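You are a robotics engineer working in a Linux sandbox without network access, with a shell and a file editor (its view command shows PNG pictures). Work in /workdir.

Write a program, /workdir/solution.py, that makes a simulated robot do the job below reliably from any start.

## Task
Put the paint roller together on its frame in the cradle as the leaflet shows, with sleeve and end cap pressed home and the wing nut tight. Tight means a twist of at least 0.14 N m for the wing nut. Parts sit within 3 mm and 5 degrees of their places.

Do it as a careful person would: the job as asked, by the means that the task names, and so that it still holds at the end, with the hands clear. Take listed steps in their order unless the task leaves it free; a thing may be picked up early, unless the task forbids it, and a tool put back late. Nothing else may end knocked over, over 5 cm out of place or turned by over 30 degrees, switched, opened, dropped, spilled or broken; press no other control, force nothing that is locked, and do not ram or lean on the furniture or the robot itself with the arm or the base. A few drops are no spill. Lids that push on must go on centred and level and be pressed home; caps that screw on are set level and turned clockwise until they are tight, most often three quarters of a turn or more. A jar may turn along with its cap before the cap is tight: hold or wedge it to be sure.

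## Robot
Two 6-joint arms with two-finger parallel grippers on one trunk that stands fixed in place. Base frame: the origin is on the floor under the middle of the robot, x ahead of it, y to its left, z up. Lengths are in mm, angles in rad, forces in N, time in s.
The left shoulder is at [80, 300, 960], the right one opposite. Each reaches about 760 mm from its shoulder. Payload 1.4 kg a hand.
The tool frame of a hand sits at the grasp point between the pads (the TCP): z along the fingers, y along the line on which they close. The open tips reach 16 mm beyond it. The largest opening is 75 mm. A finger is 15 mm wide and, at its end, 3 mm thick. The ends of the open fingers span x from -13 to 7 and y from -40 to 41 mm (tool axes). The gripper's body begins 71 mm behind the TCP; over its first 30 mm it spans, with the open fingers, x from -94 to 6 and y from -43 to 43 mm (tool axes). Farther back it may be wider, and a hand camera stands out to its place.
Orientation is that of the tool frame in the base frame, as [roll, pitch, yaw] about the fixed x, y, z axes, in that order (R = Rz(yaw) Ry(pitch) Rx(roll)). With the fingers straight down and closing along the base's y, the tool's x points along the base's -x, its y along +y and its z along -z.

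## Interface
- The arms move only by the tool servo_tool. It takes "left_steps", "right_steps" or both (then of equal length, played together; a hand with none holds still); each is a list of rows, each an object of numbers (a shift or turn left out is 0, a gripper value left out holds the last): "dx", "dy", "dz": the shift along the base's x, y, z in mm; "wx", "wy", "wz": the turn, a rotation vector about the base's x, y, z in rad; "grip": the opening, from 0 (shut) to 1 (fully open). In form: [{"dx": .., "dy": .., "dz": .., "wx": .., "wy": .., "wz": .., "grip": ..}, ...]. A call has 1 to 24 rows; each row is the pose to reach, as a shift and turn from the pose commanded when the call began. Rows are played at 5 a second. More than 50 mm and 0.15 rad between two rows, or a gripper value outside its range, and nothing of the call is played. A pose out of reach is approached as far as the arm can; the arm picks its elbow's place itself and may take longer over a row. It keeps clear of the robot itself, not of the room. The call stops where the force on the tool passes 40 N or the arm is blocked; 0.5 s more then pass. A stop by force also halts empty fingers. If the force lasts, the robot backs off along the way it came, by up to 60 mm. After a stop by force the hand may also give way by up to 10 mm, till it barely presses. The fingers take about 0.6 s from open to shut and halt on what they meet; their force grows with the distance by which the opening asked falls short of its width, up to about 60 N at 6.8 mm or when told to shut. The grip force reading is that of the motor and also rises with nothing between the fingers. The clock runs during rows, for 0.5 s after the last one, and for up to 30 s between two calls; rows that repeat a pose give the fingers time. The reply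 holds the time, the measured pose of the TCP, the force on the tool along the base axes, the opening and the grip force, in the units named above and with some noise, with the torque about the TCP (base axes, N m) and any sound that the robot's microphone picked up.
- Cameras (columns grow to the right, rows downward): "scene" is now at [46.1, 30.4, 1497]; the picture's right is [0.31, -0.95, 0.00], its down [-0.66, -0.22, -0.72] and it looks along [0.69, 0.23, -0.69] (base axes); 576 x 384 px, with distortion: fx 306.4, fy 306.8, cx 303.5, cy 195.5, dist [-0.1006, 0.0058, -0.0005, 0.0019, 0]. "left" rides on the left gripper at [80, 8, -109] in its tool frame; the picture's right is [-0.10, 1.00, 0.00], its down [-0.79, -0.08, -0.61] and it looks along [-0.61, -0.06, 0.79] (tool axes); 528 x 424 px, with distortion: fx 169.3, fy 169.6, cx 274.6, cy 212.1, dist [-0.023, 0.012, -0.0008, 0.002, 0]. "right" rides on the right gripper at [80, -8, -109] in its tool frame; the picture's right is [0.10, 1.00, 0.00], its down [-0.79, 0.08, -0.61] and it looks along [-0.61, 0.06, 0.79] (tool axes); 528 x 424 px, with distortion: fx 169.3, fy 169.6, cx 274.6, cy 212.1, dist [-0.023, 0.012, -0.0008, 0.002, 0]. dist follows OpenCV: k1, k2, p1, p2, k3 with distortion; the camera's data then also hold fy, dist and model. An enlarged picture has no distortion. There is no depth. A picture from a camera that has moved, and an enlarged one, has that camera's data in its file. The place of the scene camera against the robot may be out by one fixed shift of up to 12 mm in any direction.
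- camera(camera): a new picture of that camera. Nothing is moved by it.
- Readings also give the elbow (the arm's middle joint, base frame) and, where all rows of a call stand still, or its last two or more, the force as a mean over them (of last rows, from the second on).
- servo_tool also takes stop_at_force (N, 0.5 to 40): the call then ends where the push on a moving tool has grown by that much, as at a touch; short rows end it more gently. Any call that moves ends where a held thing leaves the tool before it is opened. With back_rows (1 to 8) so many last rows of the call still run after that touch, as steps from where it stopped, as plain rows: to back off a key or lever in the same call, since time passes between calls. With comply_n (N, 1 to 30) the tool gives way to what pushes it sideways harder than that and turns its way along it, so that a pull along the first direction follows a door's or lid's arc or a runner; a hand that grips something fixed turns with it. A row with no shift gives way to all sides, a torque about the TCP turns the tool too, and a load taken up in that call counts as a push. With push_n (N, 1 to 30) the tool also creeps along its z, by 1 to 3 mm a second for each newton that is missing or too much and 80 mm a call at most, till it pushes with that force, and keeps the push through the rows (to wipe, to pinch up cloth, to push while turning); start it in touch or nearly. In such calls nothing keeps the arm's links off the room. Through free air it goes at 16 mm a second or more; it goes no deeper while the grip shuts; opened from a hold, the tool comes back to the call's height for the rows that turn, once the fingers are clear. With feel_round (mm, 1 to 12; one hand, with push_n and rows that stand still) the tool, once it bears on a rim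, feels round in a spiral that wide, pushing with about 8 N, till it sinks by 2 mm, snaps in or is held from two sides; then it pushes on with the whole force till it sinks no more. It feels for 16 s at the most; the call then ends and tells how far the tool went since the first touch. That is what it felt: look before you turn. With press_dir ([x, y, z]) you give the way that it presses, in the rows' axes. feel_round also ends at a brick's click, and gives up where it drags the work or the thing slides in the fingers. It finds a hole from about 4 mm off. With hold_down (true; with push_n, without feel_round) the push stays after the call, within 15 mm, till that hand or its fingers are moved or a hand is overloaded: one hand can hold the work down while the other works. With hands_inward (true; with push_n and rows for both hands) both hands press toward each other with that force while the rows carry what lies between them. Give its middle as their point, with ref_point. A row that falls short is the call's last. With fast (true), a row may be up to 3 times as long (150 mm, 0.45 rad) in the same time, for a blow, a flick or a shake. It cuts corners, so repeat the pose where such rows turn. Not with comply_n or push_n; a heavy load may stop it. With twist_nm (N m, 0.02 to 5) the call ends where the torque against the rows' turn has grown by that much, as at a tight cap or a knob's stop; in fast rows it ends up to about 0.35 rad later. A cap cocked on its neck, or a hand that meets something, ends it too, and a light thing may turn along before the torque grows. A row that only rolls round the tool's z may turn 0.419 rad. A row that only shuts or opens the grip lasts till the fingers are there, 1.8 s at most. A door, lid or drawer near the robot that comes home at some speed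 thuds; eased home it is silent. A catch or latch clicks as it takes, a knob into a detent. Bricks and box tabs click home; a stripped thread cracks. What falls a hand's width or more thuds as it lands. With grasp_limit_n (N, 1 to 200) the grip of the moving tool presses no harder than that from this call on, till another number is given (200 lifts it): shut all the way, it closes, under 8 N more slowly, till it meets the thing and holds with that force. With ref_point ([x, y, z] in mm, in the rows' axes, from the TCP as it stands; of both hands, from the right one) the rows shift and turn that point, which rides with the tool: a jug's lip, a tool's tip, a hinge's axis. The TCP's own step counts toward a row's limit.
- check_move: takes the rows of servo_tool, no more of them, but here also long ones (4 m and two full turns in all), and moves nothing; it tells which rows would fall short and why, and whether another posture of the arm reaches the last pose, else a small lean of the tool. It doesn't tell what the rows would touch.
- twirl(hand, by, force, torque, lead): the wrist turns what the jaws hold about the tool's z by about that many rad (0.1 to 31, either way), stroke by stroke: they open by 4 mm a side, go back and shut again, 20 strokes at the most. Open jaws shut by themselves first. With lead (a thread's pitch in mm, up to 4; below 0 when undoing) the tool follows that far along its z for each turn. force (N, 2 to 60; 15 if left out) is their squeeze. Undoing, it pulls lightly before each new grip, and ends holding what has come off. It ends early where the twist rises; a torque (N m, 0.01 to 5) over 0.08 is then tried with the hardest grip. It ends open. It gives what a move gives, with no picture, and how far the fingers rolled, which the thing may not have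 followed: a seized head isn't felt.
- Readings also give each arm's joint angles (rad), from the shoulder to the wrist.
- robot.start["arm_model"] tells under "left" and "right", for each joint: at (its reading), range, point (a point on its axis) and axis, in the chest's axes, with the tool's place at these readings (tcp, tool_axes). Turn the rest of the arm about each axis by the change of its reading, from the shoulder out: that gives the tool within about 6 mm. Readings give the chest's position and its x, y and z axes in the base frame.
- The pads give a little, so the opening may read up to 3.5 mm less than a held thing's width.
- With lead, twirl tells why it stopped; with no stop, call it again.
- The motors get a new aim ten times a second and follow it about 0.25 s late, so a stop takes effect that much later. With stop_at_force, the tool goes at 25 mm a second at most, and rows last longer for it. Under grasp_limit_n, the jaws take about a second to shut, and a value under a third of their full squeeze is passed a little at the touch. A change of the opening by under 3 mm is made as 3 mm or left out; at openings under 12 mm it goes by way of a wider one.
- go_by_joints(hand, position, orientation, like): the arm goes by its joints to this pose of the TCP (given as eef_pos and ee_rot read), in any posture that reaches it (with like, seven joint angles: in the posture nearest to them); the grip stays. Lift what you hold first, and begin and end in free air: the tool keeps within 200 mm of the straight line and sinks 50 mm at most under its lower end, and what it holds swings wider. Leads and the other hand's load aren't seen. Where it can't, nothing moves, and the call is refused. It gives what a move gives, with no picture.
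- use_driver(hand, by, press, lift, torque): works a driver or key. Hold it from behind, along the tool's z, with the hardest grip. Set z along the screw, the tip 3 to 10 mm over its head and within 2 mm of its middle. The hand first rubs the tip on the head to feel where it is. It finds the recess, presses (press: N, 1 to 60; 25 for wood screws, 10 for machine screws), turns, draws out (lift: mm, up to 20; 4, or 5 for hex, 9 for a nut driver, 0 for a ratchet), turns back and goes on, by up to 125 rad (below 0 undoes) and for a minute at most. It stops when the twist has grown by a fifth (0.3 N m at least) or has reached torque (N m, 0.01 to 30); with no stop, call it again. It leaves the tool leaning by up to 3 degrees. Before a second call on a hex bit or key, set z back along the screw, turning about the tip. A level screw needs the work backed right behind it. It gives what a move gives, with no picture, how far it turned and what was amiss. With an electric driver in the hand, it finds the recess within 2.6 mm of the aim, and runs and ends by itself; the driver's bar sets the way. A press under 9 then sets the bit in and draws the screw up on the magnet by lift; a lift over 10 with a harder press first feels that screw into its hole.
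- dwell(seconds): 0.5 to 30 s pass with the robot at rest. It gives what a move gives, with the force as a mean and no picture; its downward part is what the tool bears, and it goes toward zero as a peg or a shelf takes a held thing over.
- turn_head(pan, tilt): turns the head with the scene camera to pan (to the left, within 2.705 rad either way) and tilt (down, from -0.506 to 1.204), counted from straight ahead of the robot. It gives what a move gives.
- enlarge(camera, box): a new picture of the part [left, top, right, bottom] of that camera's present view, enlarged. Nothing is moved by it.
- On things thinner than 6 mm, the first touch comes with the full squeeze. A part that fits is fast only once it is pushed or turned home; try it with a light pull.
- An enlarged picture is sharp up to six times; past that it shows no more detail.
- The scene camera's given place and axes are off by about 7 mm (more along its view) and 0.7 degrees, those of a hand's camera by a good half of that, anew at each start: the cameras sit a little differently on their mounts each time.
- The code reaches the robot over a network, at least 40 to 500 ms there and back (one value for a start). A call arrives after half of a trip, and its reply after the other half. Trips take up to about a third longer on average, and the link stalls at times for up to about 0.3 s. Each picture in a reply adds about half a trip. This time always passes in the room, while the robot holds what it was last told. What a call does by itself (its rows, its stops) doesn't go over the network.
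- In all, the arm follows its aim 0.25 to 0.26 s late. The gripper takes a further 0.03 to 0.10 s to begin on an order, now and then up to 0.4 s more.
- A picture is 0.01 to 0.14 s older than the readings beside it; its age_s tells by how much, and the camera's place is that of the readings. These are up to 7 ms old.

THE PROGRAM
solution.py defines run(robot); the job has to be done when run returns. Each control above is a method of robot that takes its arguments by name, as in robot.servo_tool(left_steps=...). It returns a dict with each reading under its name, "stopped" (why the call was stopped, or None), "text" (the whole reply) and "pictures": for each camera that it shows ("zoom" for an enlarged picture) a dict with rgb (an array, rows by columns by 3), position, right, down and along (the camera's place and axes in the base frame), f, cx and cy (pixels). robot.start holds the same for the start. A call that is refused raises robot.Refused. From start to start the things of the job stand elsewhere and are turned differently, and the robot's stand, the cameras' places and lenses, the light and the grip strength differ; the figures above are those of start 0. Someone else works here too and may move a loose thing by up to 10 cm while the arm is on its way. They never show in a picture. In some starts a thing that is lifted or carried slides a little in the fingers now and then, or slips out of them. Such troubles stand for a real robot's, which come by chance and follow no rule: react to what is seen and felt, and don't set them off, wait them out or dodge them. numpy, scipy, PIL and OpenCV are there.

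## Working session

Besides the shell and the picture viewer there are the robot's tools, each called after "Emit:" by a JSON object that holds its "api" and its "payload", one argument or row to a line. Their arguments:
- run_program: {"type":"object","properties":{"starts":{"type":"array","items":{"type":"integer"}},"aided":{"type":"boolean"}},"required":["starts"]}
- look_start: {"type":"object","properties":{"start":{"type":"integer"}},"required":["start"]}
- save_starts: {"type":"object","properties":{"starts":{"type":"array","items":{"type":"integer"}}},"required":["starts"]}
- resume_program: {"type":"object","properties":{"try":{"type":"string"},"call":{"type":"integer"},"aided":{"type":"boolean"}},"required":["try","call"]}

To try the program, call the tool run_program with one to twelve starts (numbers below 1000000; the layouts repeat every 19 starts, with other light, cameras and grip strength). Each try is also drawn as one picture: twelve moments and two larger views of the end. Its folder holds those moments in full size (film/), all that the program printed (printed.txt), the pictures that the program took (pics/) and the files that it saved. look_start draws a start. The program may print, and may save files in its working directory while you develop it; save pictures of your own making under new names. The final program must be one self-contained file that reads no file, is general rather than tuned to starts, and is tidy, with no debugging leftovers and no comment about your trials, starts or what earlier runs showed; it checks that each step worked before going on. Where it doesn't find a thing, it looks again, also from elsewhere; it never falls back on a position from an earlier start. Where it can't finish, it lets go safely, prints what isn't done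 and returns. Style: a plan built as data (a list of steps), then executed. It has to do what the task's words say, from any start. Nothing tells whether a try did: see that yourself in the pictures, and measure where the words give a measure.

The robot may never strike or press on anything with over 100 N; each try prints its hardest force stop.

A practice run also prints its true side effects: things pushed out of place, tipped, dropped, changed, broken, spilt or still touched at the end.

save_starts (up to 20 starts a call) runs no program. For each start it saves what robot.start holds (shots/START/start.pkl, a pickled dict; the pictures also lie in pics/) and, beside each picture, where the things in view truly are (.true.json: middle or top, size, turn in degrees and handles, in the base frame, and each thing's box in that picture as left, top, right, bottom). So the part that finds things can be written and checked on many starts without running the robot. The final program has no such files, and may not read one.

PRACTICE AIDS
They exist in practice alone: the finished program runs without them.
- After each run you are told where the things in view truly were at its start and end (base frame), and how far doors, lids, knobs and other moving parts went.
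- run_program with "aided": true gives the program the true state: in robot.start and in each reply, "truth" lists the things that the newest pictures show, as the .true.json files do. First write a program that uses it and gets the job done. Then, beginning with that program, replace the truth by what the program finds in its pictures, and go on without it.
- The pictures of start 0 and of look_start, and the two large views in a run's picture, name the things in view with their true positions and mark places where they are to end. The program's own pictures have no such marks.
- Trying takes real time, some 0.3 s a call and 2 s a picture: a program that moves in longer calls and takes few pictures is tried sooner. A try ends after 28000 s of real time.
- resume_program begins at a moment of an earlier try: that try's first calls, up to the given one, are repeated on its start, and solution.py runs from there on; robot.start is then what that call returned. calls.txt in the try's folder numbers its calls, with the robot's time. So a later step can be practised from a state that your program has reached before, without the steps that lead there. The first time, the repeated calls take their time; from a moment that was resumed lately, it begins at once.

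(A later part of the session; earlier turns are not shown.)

```bash
cd /workdir && cat build.py ed.py dev.py x8.py show.py
```

```text
"""python3 build.py final | dev [extra files] [run_dir:call:step ...] -> solution.py"""
import sys,glob,pickle,zlib,base64,numpy as np
s=''.join(open(p).read() for p in sorted(glob.glob('src/p*.py')))
if sys.argv[1]!='final':
    S={}
    for a in sys.argv[2:]:
        if ':' not in a: s+='\n\n'+open(a).read()+'\n'; continue
        r,n,step=a.split(':'); D=pickle.load(open(f'runs/{r}/log.pkl','rb')); e=[e for e in D['log'] if e['n']<=int(n) and 'left_eef_pos' in e][-1]
        S[r,int(n),step]=(np.r_[e['left_eef_pos'],e['right_eef_pos']],D['states'][int(n),step])
    if S: s+='\nSAVED=%r\n'%base64.b64encode(zlib.compress(pickle.dumps(S)))
    s+='\n'+open('dev.py').read()
open('solution.py','w').write(s); compile(s,'solution.py','exec'); print(len(s.splitlines()),'lines')
def sub(f,a,b,n=1):
    import glob
    f=glob.glob(f'/workdir/src/{f}*.py')[0] if not f.endswith('.py') else f
    s=open(f).read(); assert s.count(a)>=1,(f,a); open(f,'w').write(s.replace(a,b) if n==0 else s.replace(a,b,n))
def fn(f,name,new):
    """replace top-level def/class `name` by text"""
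    import glob,re
    f=glob.glob(f'/workdir/src/{f}*.py')[0]; s=open(f).read()
    m=re.search(r'^(?:@.*\n)*(?:def|class) '+name+r'\b.*?(?=\n\n\n|\Z)',s,re.S|re.M) if False else re.search(r'^(?:def|class) '+name+r'\b.*?(?=\n\n\n|\n\Z)',s,re.S|re.M); assert m,name
    open(f,'w').write(s[:m.start()]+new.strip('\n')+s[m.end():] if new else s[:m.start()]+s[m.end()+3:])
import pickle, time, traceback, sys
np.set_printoptions(precision=2, suppress=True, linewidth=170)
NOTES=[]
def note(*a):
    NOTES.append(f'[{len(REC.log)+REC.base} t{REC.clock:.0f}] '+' '.join(f'{x:.2f}' if isinstance(x,float) else str(x) for x in a))
class Recorder:
    def __init__(s, robot): s.r=robot; s.start=robot.start; s.Refused=robot.Refused; s.log=[]; s.tag=''; s.clock=0; s.truth={}; s.base=0; s.states={}
    def __getattr__(s, name):
        f=getattr(s.r,name)
        def call(**k):
            try: r=f(**k)
            except s.Refused as e: note('REFUSED',name,e); raise
            s.clock=r.get('clock',s.clock)
            for t in r.get('truth',[]) or []: s.truth[t['name']]=t
            e=dict(r,name=name,args=k,tag=s.tag,n=len(s.log)+1+s.base,fits=[],pictures=r.get('pictures',{}) if name in('camera','enlarge') else {})
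            if name=='servo_tool': e['aim']={h:a.aim for h,a in W.arms.items()}
            s.log.append(e)
            if r.get('stopped'): note('STOP',r['stopped'])
            snd=[l for l in r.get('text','').splitlines() if any(w in l.lower() for w in('sound','click','thud','crack'))]
            if snd: note('SOUND',snd)
            return r
        return call
def _pack(x): return (x.hand,tuple(vars(x.hold).values()),x.tilt,'G') if isinstance(x,Grasp) else x
def _unpack(x): return Grasp(x[0],Hold(*x[1]),x[2]) if isinstance(x,tuple) and x[-1:]==('G',) else x
def state(w):
    return dict(grasps={k:_pack(g) for k,g in w.grasps.items()},cov=w.cov.astype(np.float64),values=dict(w.values),parents=dict(w.parents),mounts=w.mounts,table=w.table,extra={k:v for k,v in vars(w).items() if k not in('cov','values','parents','mounts','table','robot','arms','lenses','blocks','grasps')},
      arms={h:{k:(v.copy() if hasattr(v,'copy') else v) for k,v in vars(a).items() if k!='robot'} for h,a in w.arms.items()},lenses={c:dict(size=l.size,f=l.f,c=l.c,dist=l.dist) for c,l in w.lenses.items()})
def restore(robot,s):
    w=World.__new__(World); w.robot=robot; w.blocks={n:slice(6*i,6*i+6) for i,n in enumerate(World.NAMES)}; w.arms={}; w.lenses={}
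    for k in('cov','values','parents','mounts','table'): setattr(w,k,s[k])
    vars(w).update(s['extra']); w.grasps={k:_unpack(g) for k,g in s.get('grasps',{}).items()}
    if len(w.cov)<6*len(World.NAMES): w.cov=np.pad(w.cov,(0,6*len(World.NAMES)-len(w.cov)))
    for h,d in s['arms'].items(): a=w.arms[h]=Arm.__new__(Arm); vars(a).update(dict(dict(astray=False),**d),robot=robot)
    for c,d in s['lenses'].items(): l=w.lenses[c]=Picture.__new__(Picture); vars(l).update(d)
    return w
_init=World.__init__
def _i(s,r):
    global W; W=s; _init(s,r)
World.__init__=_i
_match=World.match
def _m(s,pic,name,g):
    f=_match(s,pic,name,g)
    if f is not None and len(f.outline)>=15 and f.merit>-9:
        gg,ss=f.outline.edges(2); e=[e for e in REC.log if any(p['rgb'] is pic.rgb for p in e['pictures'].values())]
        if e: e[-1]['fits'].append(dict(name=name,support=f.support,merit=f.merit,px=f.outline.pixels.astype(np.float32),good=(np.abs(gg)<1)&(ss>.4),nudge=f.nudge,T=f.outline.T))
    return f
World.match=_m
_see=World.see
def _s(s,pic,name,*a,**k):
    r=_see(s,pic,name,*a,**k)
    if r is False and (name=='stack' or s.parents.get(name)!='axle' and name!='axle'): note('  unseen',name,pic.camera)
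    return r
World.see=_s
def _short(x):
    if isinstance(x,Grasp): return f'{x.hand[0]}/{x.hold.station}{"" if x.hold.plain else "*"}/{x.tilt/DEG:.0f}'
    if isinstance(x,(tuple,list)): return '('+','.join(map(_short,x))+')'
    if isinstance(x,np.ndarray): return 'T'+str(x[:3,3].round()) if x.shape==(4,4) else str(x.round(2))
    return f'{x:.2f}' if isinstance(x,float) else str(x)
def _trace(n,keep):
    f=globals()[n]
    @functools.wraps(f)
    def g(w,*a,**k):
        old=REC.tag
        if keep: REC.tag=n+' '+' '.join(x for x in a[:1] if isinstance(x,str)); REC.states[len(REC.log)+REC.base,n]=pickle.dumps((state(w),[_pack(x) for x in a])); note('>',n,_short(a))
        try: r=f(w,*a,**k)
        except Trouble as e:
            if not hasattr(e,'said'): e.said=1; note('TROUBLE',e)
            raise
        finally: REC.tag=old
        if n=='look_at_work': T=w.between('axle',a[1])[0]; note('   at',T[:3,3],'lean',T[:2,2]/DEG,'w',w.arms[a[0][0]].width if a[0][0] in HANDS else '')
        elif n=='stroke': e=[e for e in REC.log if e['name']=='servo_tool'][-2]; note(f'   stroke {a[2]/DEG:.0f}>{a[3]/DEG:.0f} F{a[4]} tz {r[0]} turned {r[1]/DEG:.0f} h {r[2]:.1f} w',e[a[0]+'_width'],'yaw',round(yaw_of(w.values[NUT])/DEG%180))
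        elif n=='measure' and (REC.tag.startswith('tighten') or not REC.tag) and r is not None: pass
        elif n=='pick': note('   held',offset(inv(a[1].tool),w.values[a[0]])*[1,1,1,57,57,57],'w',w.arms[a[1].hand].width)
        elif r is not None and n!='survey': note('   ',n,'=',_short(r))
        return r
    globals()[n]=g; return f,g
_map=dict([_trace(n,True) for n in 'get_ready calibrate mount survey pick set_down thread leave press make_room move_aside put_back tighten inspect recover'.split() if n in globals()]+[_trace(n,False) for n in 'choose measure look_at_work stroke swivel ease'.split() if n in globals()])
PLAN=[(_map.get(s[0],s[0]),*s[1:]) for s in PLAN]
_run=run
def run(robot):
    global REC,W
    REC=Recorder(robot); t0=time.time()
    try:
        if 'SAVED' in globals():
            import base64,zlib
            S=pickle.loads(zlib.decompress(base64.b64decode(SAVED))); key=min(S,key=lambda k:norm(S[k][0]-np.r_[robot.start['left_eef_pos'],robot.start['right_eef_pos']]))
            st,args=pickle.loads(S[key][1]); W=restore(REC,st); REC.base=key[1]
            args=[_unpack(x) for x in args]
            if 'resumed' in globals(): resumed(W,*args)
            else: execute(W,PLAN[[(s[0].__name__,*s[1:2]) for s in PLAN].index((key[2],*args[:1])):])
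        else: _run(REC)
    except Exception: print(''.join(traceback.format_exc().splitlines(True)[-5:])); note(traceback.format_exc())
    finally:
        pickle.dump(dict(start=dict(robot.start),log=REC.log,states=REC.states),open('log.pkl','wb')); open('notes.txt','w').write('\n'.join(NOTES)+'\n')
        print('calls',len(REC.log),'pics',sum(bool(e['pictures']) for e in REC.log),'clock',REC.clock,'real',round(time.time()-t0))
def resumed(world,*a):
    def M(t,cams,n):
        hand=cams[0]; jolt(world)
        for m in ('end cap','sleeve','hub'):
            if world.parents[m]=='axle': world.loosen(m,[0,0,2,0,0,0])
        look_at_work(world,cams,n,50); e=[e for e in REC.log if e['name']=='servo_tool'][-1]
        note('###',t,*[f'{m} {on_axle(world,m)[1]-PARTS[m].seat:.2f}' for m in ('end cap','sleeve','hub')],'handz',world.place(hand)[2,3],'F',e[hand+'_force'],'w',world.arms[hand].width)
    def pull(n,forces=(4,6)):
        g=world.grasps[n]; 
        if n=='end cap': g=Grasp('left',g.hold,52*DEG)
        hand=g.hand; arm=world.arms[hand]
        _,heading,low=mounting(world,n,g)
        goal=lambda h: world.place('axle')@pose(Z*(world.values[n][2,3]+h),rot(Z*heading))@g.tool
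        cams=approach(world,hand,goal(55+50*(n=='sleeve')),g.hold.opening,apply(world.place('axle'),Z*150))
        M('before',cams,n); steer(world,hand,goal(8))
        for _ in range(2):
            look_at_work(world,cams,n); arm.settle(world.joints(hand,goal(2)),11*Z,[1,1,1,.02,.02,.05],tries=4)
        arm.grip(25); M('gripped',cams,n); z0=world.place(hand)[2,3]
        for f in forces:
            start=arm.q; lead=f*Z@arm.jacobian(start,11*Z)[:3]/arm.STIFFNESS; lead+=np.clip(10*lead,-.7*arm.FRICTION,.7*arm.FRICTION)
            try: arm.play(start+np.outer([.5,1,1],lead),fast=True)
            except Stopped: pass
            M(f'pull {n} {f}',cams,n)
            if world.place(hand)[2,3]-z0>4: break
            arm.play([start]*2)
        arm.fingers(g.hold.opening,rows=3); rise(world,hand,55+50*(n=='sleeve')); M('away',cams,n)
    n='end cap'
    for fs in ((16,22,28,34),(34,34)):
        hand,cams=touch(world,n,24); M('touch',cams,n)
        for f in fs: world.arms[hand].push(-f*Z,TIP); M(f'pushed {f}',cams,n); nod(world,hand,-5)
        rise(world,hand,60)
        pull(n)
"""show.py 'runs/012_*' 'tagregex or n1-n2,n3' out cols scale [slice]"""
import sys,pickle,re,glob
from PIL import Image, ImageDraw
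def sheet(ims,out,cols=3,scale=1.0):
    w=int(max(i.width for _,i in ims)*scale);h=int(max(i.height for _,i in ims)*scale)
    W=Image.new('RGB',(w*cols,h*((len(ims)+cols-1)//cols)))
    for k,(t,im) in enumerate(ims):
        if scale!=1: im=im.resize((int(im.width*scale),int(im.height*scale)),Image.LANCZOS)
        ImageDraw.Draw(im).text((3,3),t,fill=(255,0,255))
        W.paste(im,((k%cols)*w,(k//cols)*h))
    W.save(out)
def load(r):
    L=pickle.load(open(r+'/log.pkl','rb')); return L['log'] if isinstance(L,dict) else L
def drawn(r,e,marks=True):
    im=Image.fromarray(list(e['pictures'].values())[0]['rgb']); d=ImageDraw.Draw(im); t=f"{r.split('start')[-1]}: {e['n']} {e['tag']} {e['args']['camera']}"
    for f in e.get('fits',[]):
        t+=f"\n{f['name']} {f['support']:.2f} {f['merit']:.2f}"
        for (u,v),g in zip(f['px'],f['good']):
            if marks: d.rectangle([u-.5,v-.5,u+.5,v+.5],fill=(0,255,0) if g else (255,0,0))
    return t,im
if __name__=='__main__':
    sel=sys.argv[2]
    ok=(lambda e:any(int(p.split('-')[0])<=e['n']<=int(p.split('-')[-1]) for p in sel.split(','))) if sel[0].isdigit() else (lambda e:re.fullmatch(sel,e['tag']+' '+e['args']['camera']))
    a=sys.argv[6] if len(sys.argv)>6 else ':'
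    ims=[drawn(r,e,len(sys.argv)<8) for r in sorted(glob.glob(sys.argv[1])) for e in eval('L[%s]'%a,dict(L=[e for e in load(r) if e['pictures'] and ok(e)]))]
    sheet(ims,sys.argv[3],int(sys.argv[4]),float(sys.argv[5]))
```

```bash
cd /workdir && cat src/p1_geometry.py src/p2_shapes.py src/p3_vision.py
```

```text
"""Assembles the paint roller on its frame: hub, spacer tube, sleeve, end cap, bush and wing nut.

The arms are soft and their readings are off, so all work goes by sight.  The outlines of known
shapes are fitted in the pictures, and one Kalman filter keeps the poses of the things together
with the errors of the arms and cameras.  Lengths are in mm, angles in rad, poses 4 x 4 matrices.
"""
import contextlib
import functools
import itertools
from dataclasses import dataclass

import cv2
import numpy as np
from scipy.spatial import ConvexHull
from scipy.spatial.transform import Rotation

X, Y, Z = np.eye(3)
DEG = np.pi / 180
HANDS = ("left", "right")


# ------------------------------------------------------------------------------------- geometry

def norm(v):
    return float(np.sqrt(np.sum(np.square(v))))


def unit(v):
    return v / np.maximum(np.linalg.norm(v, axis=-1, keepdims=True), 1e-12)


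def rot(v):
    return cv2.Rodrigues(np.asarray(v, float))[0]


def rotvec(R):
    return Rotation.from_matrix(R).as_rotvec()


def angle(a, b):
    return float(np.arctan2(norm(np.cross(a, b)), np.dot(a, b)))


def wrap(a, period=2 * np.pi):
    return (a + period / 2) % period - period / 2


def swing(a, b):
    """The smallest rotation that takes direction a to direction b."""
    return rot(unit(np.cross(a, b)) * angle(a, b))


def pose(p=(0, 0, 0), R=np.eye(3)):
    T = np.eye(4)
    T[:3, :3], T[:3, 3] = R, p
    return T


def turn(v):
    return pose(R=rot(v))


def nudge(d):
    """The pose of a shift d[:3] and a rotation vector d[3:]."""
    return pose(d[:3], rot(d[3:]))


def offset(A, B):
    """The nudge that takes pose A to pose B, in the axes of A."""
    D = inv(A) @ B
    return np.r_[D[:3, 3], rotvec(D[:3, :3])]


def inv(T):
    return pose(-T[:3, :3].T @ T[:3, 3], T[:3, :3].T)


def adjoint(T):
    """The matrix that turns a nudge in the axes of pose T into a twist in the outer axes."""
    R = T[:3, :3]
    return np.block([[R, np.cross(T[:3, 3], R.T).T], [0 * R, R]])


def root(cov):
    """A matrix that turns unit noise into noise of this covariance."""
    values, vectors = np.linalg.eigh(cov)
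    return vectors * np.sqrt(np.maximum(values, 0))


def apply(T, points):
    return np.asarray(points, float) @ T[:3, :3].T + T[:3, 3]


def lean(heading, tilt, roll=0.0):
    """The tool's axes with the fingers tilted from straight down toward a heading."""
    return rot(Z * heading) @ rot(Y * (np.pi - tilt)) @ rot(Z * roll)


def yaw_of(T):
    """How far a pose is turned about the upright, going by its y axis."""
    return float(np.arctan2(-T[0, 1], T[1, 1]))


def lathe(*profile, sides=48):
    """The corners of a body of revolution about z with a profile of (radius, height)."""
    a = np.arange(sides) * 2 * np.pi / sides
    return np.array([(r * np.cos(t), r * np.sin(t), z) for r, z in profile for t in a])


def box(xs, ys, zs):
    return np.array(list(itertools.product(xs, ys, zs)), float)


class Solid:
    """A union of convex pieces, each given by its corners, with points along their edges.

    Bores are (radius, height, facing) of a round mouth in a face that looks up (1) or down (-1).
    With creases, sharp edges count as outline even where both their faces are in view.
    """

    def __init__(self, *pieces, bores=(), creases=False, spacing=0.8):
        self.pieces, self.corners = pieces, np.vstack(pieces)
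        self.centre = (self.corners.min(0) + self.corners.max(0)) / 2
        self.planes, rows = [], []
        for corners in pieces:
            hull = ConvexHull(corners)
            self.planes.append(np.unique(hull.equations.round(5), axis=0))
            for i, j in itertools.product(range(len(hull.simplices)), range(3)):
                k = hull.neighbors[i, j]
                n1, n2 = hull.equations[i, :3], hull.equations[k, :3]
                if k > i and n1 @ n2 < 0.9999:
                    a, b = corners[np.delete(hull.simplices[i], j)]
                    count = max(1, round(norm(b - a) / spacing))
                    points = a + np.outer((np.arange(count) + 0.5) / count, b - a)
                    rows.append(np.c_[points, np.tile(np.r_[unit(b - a), n1, n2], (count, 1))])
        rows = np.vstack(rows)
        touching = sum((rows[:, :3] @ p[:, :3].T + p[:, 3]).max(1) < 0.02 for p in self.planes)
        rows = [rows[touching < 2]]
        for radius, height, facing in bores:
            points = lathe((radius, height), sides=40)
            rows.append(np.c_[points, unit(np.cross(Z, points)), np.tile(np.r_[Z, Z] * facing, (40, 1))])
        self.points, self.along, self.side1, self.side2 = np.split(np.vstack(rows), 4, axis=1)
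        bend = (self.side1 * self.side2).sum(1)
        self.marked = (bend > 0.99999) | (creases & (bend < 0.3))

    def outline(self, eye):
        """Points of the pieces' outlines as seen from eye, with their directions and outward normals."""
        view = unit(eye - self.points)
        a, b = (view * self.side1).sum(1), (view * self.side2).sum(1)
        keep = (a * b < 0) | (self.marked & (np.minimum(a, b) > 0.2))
        return self.points[keep], self.along[keep], unit((self.side1 + self.side2)[keep])

    def fences(self):
        """A few planes round each piece."""
        facings = np.vstack([lathe((1, 0), sides=16), Z, -Z])
        return [planes if len(planes) < 18 else np.c_[facings, -(corners @ facings.T).max(0)]
                for planes, corners in zip(self.planes, self.pieces)]

    def gap(self, points):
        """How far each point is outside the solid, at least."""
        return np.min([(points @ fence[:, :3].T + fence[:, 3]).max(-1) for fence in self.fences], axis=0)

    @functools.lru_cache(maxsize=64)
    def dots(self, spacing):
        """Points spread over the surface."""
        found = []
        for corners in self.pieces:
            for triangle in corners[ConvexHull(corners).simplices]:
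                n = int(np.linalg.norm(triangle - np.roll(triangle, 1, 0), axis=1).max() / spacing) + 1
                found += [np.array([i, j, n - i - j]) @ triangle / n for i in range(n + 1) for j in range(n + 1 - i)]
        found = np.vstack([self.corners, found])
        return found[np.unique((found / spacing).round(), axis=0, return_index=True)[1]]

    def hides(self, eye, points, margin=0.0):
        """Whether the solid, grown by margin, lies between the eye and each point."""
        hidden = np.zeros(len(points), bool)
        for planes in self.planes:
            start = planes[:, :3] @ eye + planes[:, 3] - margin
            slope = (points - eye) @ planes[:, :3].T
            t = -start / np.where(np.abs(slope) < 1e-9, 1e-9, slope)
            enter = np.where(slope < 0, t, 0).max(1, initial=0)
            hidden |= enter < np.where(slope < 0, 1, t).min(1, initial=1)
        return hidden


# --------------------------------------------------------------------------------------- shapes

TABLE = 740.0                       # height of the table's top
COLLAR, AXLE_TOP = 52.6, 194.0      # heights over the table
NUT = "wing nut"
FLIP, LIE = turn(Y * np.pi), turn(Y * np.pi / 2)


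@dataclass(frozen=True)
class Hold:
    """A place for the fingers on a part.  Only plain ones, across its axis, serve for mounting it."""

    station: float              # height on the part's axis
    depth: float                # how far that lies behind the fingertips
    width: float                # between the fingers
    side: float = 0             # how far off the axis: on the wall, with one finger in the bore
    roll: float = 0             # how far the fingers' line is turned toward the axis

    @property
    def plain(self):
        return not self.side and not self.roll

    @property
    def point(self):
        """The middle between the pads.  A finger that slants into a bore is centred in it."""
        return np.array([7 if self.side else 0, self.side, self.station])

    @property
    def tilts(self):
        """The angles that the fingers may make with the part's axis."""
        return (np.arange(40, 61, 4) if self.side else np.arange(-148, 149, 4)) * DEG

    @property
    def opening(self):
        return min(self.width + 22, 75)

    @property
    def entry(self):
        """The way along the part's axis by which the fingers come in."""
        return 24 if self.side else 0


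@dataclass
class Part:
    """A part's solid has its origin in the middle of its lower face, and z up as assembled."""

    solid: Solid
    colours: str                # how it may look: "yellow", "dark" or "light"
    seat: float                 # height over the table at which its lower face belongs
    holds: list                 # the best first
    squeeze: float = 25         # N
    reversible: bool = False    # the same either way up
    mouth: float = AXLE_TOP     # height at which it begins to be guided
    snug: float = 0             # how far above its seat it stays till it is pressed or screwed home
    winged: bool = False        # not round

    def __post_init__(self):
        self.height = self.solid.corners[:, 2].max()
        self.radius = self.solid.corners[:, 1].max()
        self.width = self.holds[0].width

    def rests(self):
        """The ways it can rest on the table, upright and lying first: the pose of each, and the period of its yaw."""
        rests = [(np.eye(4), np.pi if self.winged else 0), (LIE, np.pi if self.reversible else 2 * np.pi)]
        if not self.reversible:
            rests.append((FLIP, rests[0][1]))
        if self.winged:
            rests += [(LIE @ turn(Z * roll), 2 * np.pi) for roll in (-0.37, 0.37)]
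        middle = pose(-Z * self.height / 2)
        return [(pose(-Z * apply(T @ middle, self.solid.corners)[:, 2].min()) @ T @ middle, period)
                for T, period in rests]


def wing(side):
    outline = [(7, 0.9), (13.1, 2.25), (19.7, 11.55), (19.1, 18.6), (17.4, 20.1), (13, 20.9), (10.6, 19.1), (7, 10)]
    return np.array([(x, side * r, z) for r, z in outline for x in (-1.6, 1.6)])


PARTS = {
    "hub": Part(Solid(lathe((24.6, 0), (25, 0.4), (25, 9.6), (24.6, 10)), lathe((18.8, 9), (18.8, 21), (17.3, 24)),
                      bores=[(4.6, 24, 1)]),
                "dark", COLLAR, [Hold(19.5, 5, 37.6)]),
    "spacer tube": Part(Solid(lathe((10.7, 0), (11, 0.3), (11, 71.2), (10.7, 71.5))),
                        "light", COLLAR + 24, [Hold(52, 8, 22), Hold(40, 8, 22), Hold(62, 6, 22)], reversible=True),
    "sleeve": Part(Solid(lathe((24.7, 0), (26, 1.5), (28.2, 5), (28.2, 95), (26, 98.5), (24.7, 100)),
                         bores=[(20.4, 0, -1), (20.4, 100, 1)]),
                   "light", COLLAR + 10, [Hold(station, 13, 56) for station in (60, 74, 46)]
                   + [Hold(92, 6, 14, side) for side in (-21, 21)],
                   squeeze=15, reversible=True, mouth=COLLAR + 24, snug=12),
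    "end cap": Part(Solid(lathe((17.25, 0), (18.75, 3), (18.75, 15)), lathe((22.7, 14), (23, 14.3), (23, 24.6), (21.6, 26)),
                          bores=[(4.6, 26, 1)]),
                    "yellow", COLLAR + 96, [Hold(22.5, 5, 46)], snug=12),
    "bush": Part(Solid(lathe((10.5, 0), (11, 0.5), (11, 8.5), (10.5, 9)), spacing=0.5),
                 "yellow", COLLAR + 122, [Hold(9, 5, 22), Hold(4.5, 5, 22)], reversible=True),
    NUT: Part(Solid(lathe((8.9, 0), (8.9, 10.6)), wing(1), wing(-1), bores=[(5.3, 0, -1), (5.3, 10.6, 1)],
                    creases=True, spacing=0.5),
              "light or dark", COLLAR + 132.7, [Hold(station, 5, 40) for station in (14.5, 11.5, 8.5)]
              + [Hold(8, 4, 14, roll=roll) for roll in (-np.pi / 2, np.pi / 2)], snug=7.5, winged=True),
}

SHANK = pose(Z * 113.3, rot(X * np.pi / 2))
HANDLE = apply(SHANK, lathe((8, 91), (13, 110), (13, 205), (8, 217), sides=24))
BEND = apply(SHANK, lathe((4, 60), (4, 92), sides=16))
SOLIDS = {name: part.solid for name, part in PARTS.items()} | {
    "cradle": Solid(box((-39.7, 39.7), (-201, 40.5), (0, 16)), box((-22, 22), (-144.5, 20), (15, 49)),
                    box((-25.5, 25.5), (-174.6, -144.5), (15, 121)), HANDLE, BEND,
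                    lathe((4, 45), (4, 105), sides=16) - Y * 57.4, creases=True, spacing=1.5),
    "axle": Solid(lathe((11, 49), (11, COLLAR)), lathe((4, 50), (4, 185), sides=32),
                  lathe((3.75, 184), (3.75, 192.5), (3, AXLE_TOP), sides=32)),
    "leaflet": Solid(apply(turn(Y * 30 * DEG), box((0, 3), (-210, 210), (0, 306))), spacing=3),
}


@functools.cache
def assembly(*names):
    """The axle with some parts on their seats, as one solid."""
    return Solid(*SOLIDS["axle"].pieces, *[piece + Z * PARTS[name].seat for name in names for piece in SOLIDS[name].pieces])


@functools.lru_cache(maxsize=64)
def gripper(width):
    """The fingers at an opening, in tool axes."""
    tip = [(x, y, 16) for x in (6.3, -5) for y in (0, 2.8)]
    kink = [(6.3, 0, -11.1), (6.3, 7.6, -11.1), (-15.8, 0, 4), (-15.8, 4.3, 4)]
    heel = [(6.3, 2.9, -50), (6.3, 23.7, -50), (-64.4, 2.9, -50), (-64.4, 19.9, -50)]
    carriage = box((-80, 6.3), (-5, 25), (-75, -50.5))
    return Solid(*[(np.array(piece) + Y * width / 2) * [1, side, 1]
                   for piece in (tip + kink, kink + heel, carriage) for side in (1, -1)])


BLIND = Solid(box((-94, 8), (-66, 66), (-105, -46)), spacing=50)    # the fingers' slide, at any opening
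PALM = Solid(box((-94, 7), (-43, 43), (-105, -68)), box((-80, -8), (-36, 36), (-200, -100)),
             box((0, 80), (-20, 20), (-128, -104)), box((72, 104), (-23, 23), (-136, -102)), spacing=50)
LIMBS = {1: Solid(box((-45, 45), (-45, 45), (60, 300)), spacing=50),
         2: Solid(box((-90, 40), (-45, 45), (-40, 280)), spacing=50),
         3: Solid(box((-70, 35), (-40, 40), (-35, 110)), spacing=50), 6: PALM}


# --------------------------------------------------------------------------------------- vision

class Picture:
    """A picture with its lens.  Camera axes: x to the right, y down, z along the view."""

    BLURS = (5, 2.5, 1.2)

    def __init__(self, camera, data):
        self.camera, self.rgb = camera, data["rgb"]
        self.size = np.array(self.rgb.shape[1::-1])
        self.reported = pose(data["position"], rot(rotvec(np.c_[data["right"], data["down"], data["along"]])))
        self.f = np.array([data["f"], data.get("fy", data["f"])])
        self.c = np.array([data["cx"], data["cy"]])
        self.dist = np.array(data.get("dist", np.zeros(5)), float)
        self.smooth = cv2.GaussianBlur(self.rgb.astype(np.float32), (0, 0), 0.8)
        self.faint = 1.5 + 1.5 * np.median(np.linalg.norm(np.diff(self.smooth[::4], axis=1), axis=2))

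    def project(self, points):
        depth = np.maximum(points[..., 2], 0.3 * np.linalg.norm(points, axis=-1))
        x, y = points[..., 0] / depth, points[..., 1] / depth
        k1, k2, p1, p2, _ = self.dist
        r2 = np.minimum(x * x + y * y, 4.5)
        gain = 1 + k1 * r2 + k2 * r2 * r2
        u = x * gain + 2 * p1 * x * y + p2 * (r2 + 2 * x * x)
        v = y * gain + 2 * p2 * x * y + p1 * (r2 + 2 * y * y)
        return np.stack([u, v], -1) * self.f + self.c

    def contains(self, pixels, margin=0):
        return np.all((pixels >= margin) & (pixels <= self.size - 1 - margin), axis=-1)

    def colours(self, pixels):
        pixels = pixels.astype(np.float32)
        return cv2.remap(self.smooth, pixels[..., 0], pixels[..., 1], cv2.INTER_LINEAR,
                         borderMode=cv2.BORDER_REPLICATE)

    def strength(self, contrast):
        """How surely a change of colour per pixel is an edge, from 0 to 1."""
        return contrast ** 2 / (contrast ** 2 + self.faint ** 2)

    def edge_maps(self):
        """For each blur and each of eight directions of the normal, how near an edge each pixel is."""
        down, right = np.gradient(self.smooth, axis=(0, 1))
        maps = {blur: [] for blur in self.BLURS}
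        for a in np.arange(8) * np.pi / 8:
            c, s = float(np.cos(a)), float(np.sin(a))
            across, along = [np.linalg.norm(right * u + down * v, axis=2) for u, v in ((c, s), (-s, c))]
            sides = [cv2.warpAffine(across, np.array([[1, 0, k * c], [0, 1, k * s]]), tuple(self.size)) for k in (-1, 1)]
            edges = self.strength(np.maximum(across - 2 * along, 0)) * (across >= np.maximum(*sides))
            clutter = cv2.blur(edges, (41, 41))
            for blur in self.BLURS:
                near = 2.5 * blur * cv2.GaussianBlur(edges, (0, 0), blur)
                maps[blur].append(np.minimum(near, 1) - 0.6 * np.minimum(2.5 * blur * clutter, 1))
        return {blur: np.array(layers) for blur, layers in maps.items()}


class Outline:
    """The outline that a solid at pose T (camera axes) shows in a picture, past other solids."""

    def __init__(self, picture, solid, T, others, most=250):
        self.picture, self.T = picture, T
        points, along, out = solid.outline(inv(T)[:3, 3])
        pixels = picture.project(apply(T, points))
        keep = np.flatnonzero(picture.contains(pixels, 4) & (apply(T, points)[:, 2] > 20))
        keep = keep[np.unique((pixels[keep] // 3) @ [1, 4096], return_index=True)[1]]
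        keep = np.random.default_rng(0).permutation(keep)[:2 * most]
        keep = keep[~solid.hides(inv(T)[:3, 3], points[keep] + 0.1 * out[keep])]
        for other, place, margin in others:
            back = inv(place)
            keep = keep[~other.hides(back[:3, 3], apply(back @ T, points[keep]), margin)]
        keep = keep[:most]
        self.points, self.pixels = points[keep], pixels[keep]
        self.normals = unit(self.flow(along[keep]))[:, ::-1] * [1, -1]
        self.normals[(self.normals * self.flow(out[keep])).sum(1) < 0] *= -1

    def __len__(self):
        return len(self.points)

    def flow(self, shift):
        """How the pixels move as the points move by a multiple of shift."""
        return (self.picture.project(apply(self.T, self.points + 1e-4 * shift)) - self.pixels) * 1e4

    def flows(self):
        """How the pixels move for each of the six nudges of the solid."""
        return np.stack([self.flow(a) for a in np.eye(3)] + [self.flow(np.cross(a, self.points)) for a in np.eye(3)], 2)

    def profiles(self, steps):
        """The colours across the outline, at these steps along the normals."""
        lines = self.pixels[:, None] + steps[:, None] * self.normals[:, None]
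        tangent = (self.normals[:, ::-1] * [1, -1])[:, None]
        return sum(self.picture.colours(lines + k * tangent) for k in (-1.2, 0, 1.2)) / 3

    def edges(self, reach):
        """For each point, the distance to the likeliest edge within reach and that edge's strength."""
        steps = np.arange(-np.ceil(reach) - 2, np.ceil(reach) + 2.1, 0.5)
        colours = self.profiles(steps)
        contrast = np.linalg.norm(colours[:, 2:] - colours[:, :-2], axis=2)
        a, b, c = contrast[:, :-2], contrast[:, 1:-1], contrast[:, 2:]
        steps = steps[2:-2]
        merit = np.where((b >= a) & (b > c), b / (b + 15), 0) * np.exp(-(steps / reach) ** 2)
        best = (np.arange(len(self)), merit.argmax(1))
        a, b, c = a[best], b[best], c[best]
        fine = np.clip(0.5 * (a - c) / np.minimum(a - 2 * b + c, -1e-6), -0.5, 0.5)
        return steps[best[1]] + 0.5 * fine, self.picture.strength(b) * (merit[best] > 0)

    def search(self, cov, wanted=3):
        """Nudges of this covariance that lay the outline on edges: the best few, each with a score."""
        rng, spread = np.random.default_rng(0), root(cov)
        flows = self.flows() @ spread
        motion = np.einsum("nij,nik->jk", flows, flows) / len(self)
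        cells = np.sqrt(np.linalg.det(np.eye(6) + motion / self.picture.BLURS[0] ** 2))
        draws = 1.2 * rng.standard_normal((int(np.clip(150 * cells, 600, 30000)), 6))
        layer = np.round(np.arctan2(self.normals[:, 1], self.normals[:, 0]) / (np.pi / 8)).astype(int) % 8
        for blur in self.picture.BLURS + self.picture.BLURS[-1:]:
            pixels = (draws @ flows.reshape(-1, 6).T).reshape(len(draws), -1, 2) + self.pixels
            u, v = np.clip(pixels + 0.5, 0, self.picture.size - 1).astype(int).T
            scores = self.picture.edge_maps[blur][layer[:, None], v, u].mean(0) - 0.004 * (draws ** 2).sum(1)
            order = np.argsort(-scores)[:min(300, len(draws) // 15)]
            best, scores = draws[order], scores[order]
            jitter = root(np.linalg.inv(np.eye(6) + motion / (0.5 * blur) ** 2))
            draws = np.vstack([best, np.repeat(best, 14, 0) + rng.standard_normal((14 * len(best), 6)) @ jitter.T])
        found = []
        while len(best) and len(found) < wanted:
            found.append((scores[0], spread @ best[0]))
            apart = np.einsum("ij,jk,ik->i", best - best[0], motion, best - best[0]) > 3 ** 2
            best, scores = best[apart], scores[apart]
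        return found


class Fit:
    """A solid's pose refined on a picture's edges, from a first nudge off the expected pose T.

    Its support is the share of the outline that lies on edges.  What the picture tells about a
    nudge of the outline is the matrix `information` with the vector `pull`.
    """

    def __init__(self, picture, solid, T, cov, others, first):
        self.nudge, self.support, self.merit = first, 0.0, -np.inf
        for reach in (5, 4, 3, 2.5, 2, 2):
            self.outline = outline = Outline(picture, solid, T @ nudge(self.nudge), others)
            if len(outline) < 15:
                return
            middle = outline.points.mean(0)
            blur = np.hypot(0.3, 0.06 * picture.f[0] / norm(apply(outline.T, middle)))
            gaps, strength = outline.edges(reach)
            weights = strength / (1 + (gaps / (blur * reach / 1.5)) ** 2) ** 2 / blur ** 2 * min(1, 50 / len(outline))
            # Two more unknowns take up errors of the solid's size and of where an edge seems to lie.
            size = (outline.flow(outline.points - middle) * outline.normals).sum(1)
            J = np.c_[np.einsum("ni,nij->nj", outline.normals, outline.flows()), 0.002 * size, np.full(len(gaps), 0.3)]
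            H, g = J.T @ (J * weights[:, None]) + np.diag([0] * 6 + [1, 1]), J.T @ (weights * gaps)
            share = H[:6, 6:] @ np.linalg.inv(H[6:, 6:])
            self.information = H[:6, :6] - share @ H[6:, :6]
            self.pull = g[:6] - share @ g[6:]
            self.nudge = cov @ np.linalg.solve(np.eye(6) + self.information @ cov, self.pull + self.information @ self.nudge)
        self.support = float(np.mean(strength * np.exp(-(gaps / (3 * blur)) ** 2)))
        self.surprise = self.nudge @ np.linalg.solve(cov + 1e-10 * np.eye(6), self.nudge)
        self.merit = self.support - 0.004 * self.surprise

    def colour(self):
        """The colour just inside the outline: yellow, or else dark or light against what is round it."""
        inside, outside = np.median(self.outline.profiles(np.array([-3.0, 6.0])), axis=0)
        if inside[0] > 1.8 * inside[2]:
            return "yellow"
        return "dark" if inside.sum() < 0.7 * outside.sum() else "light"
```

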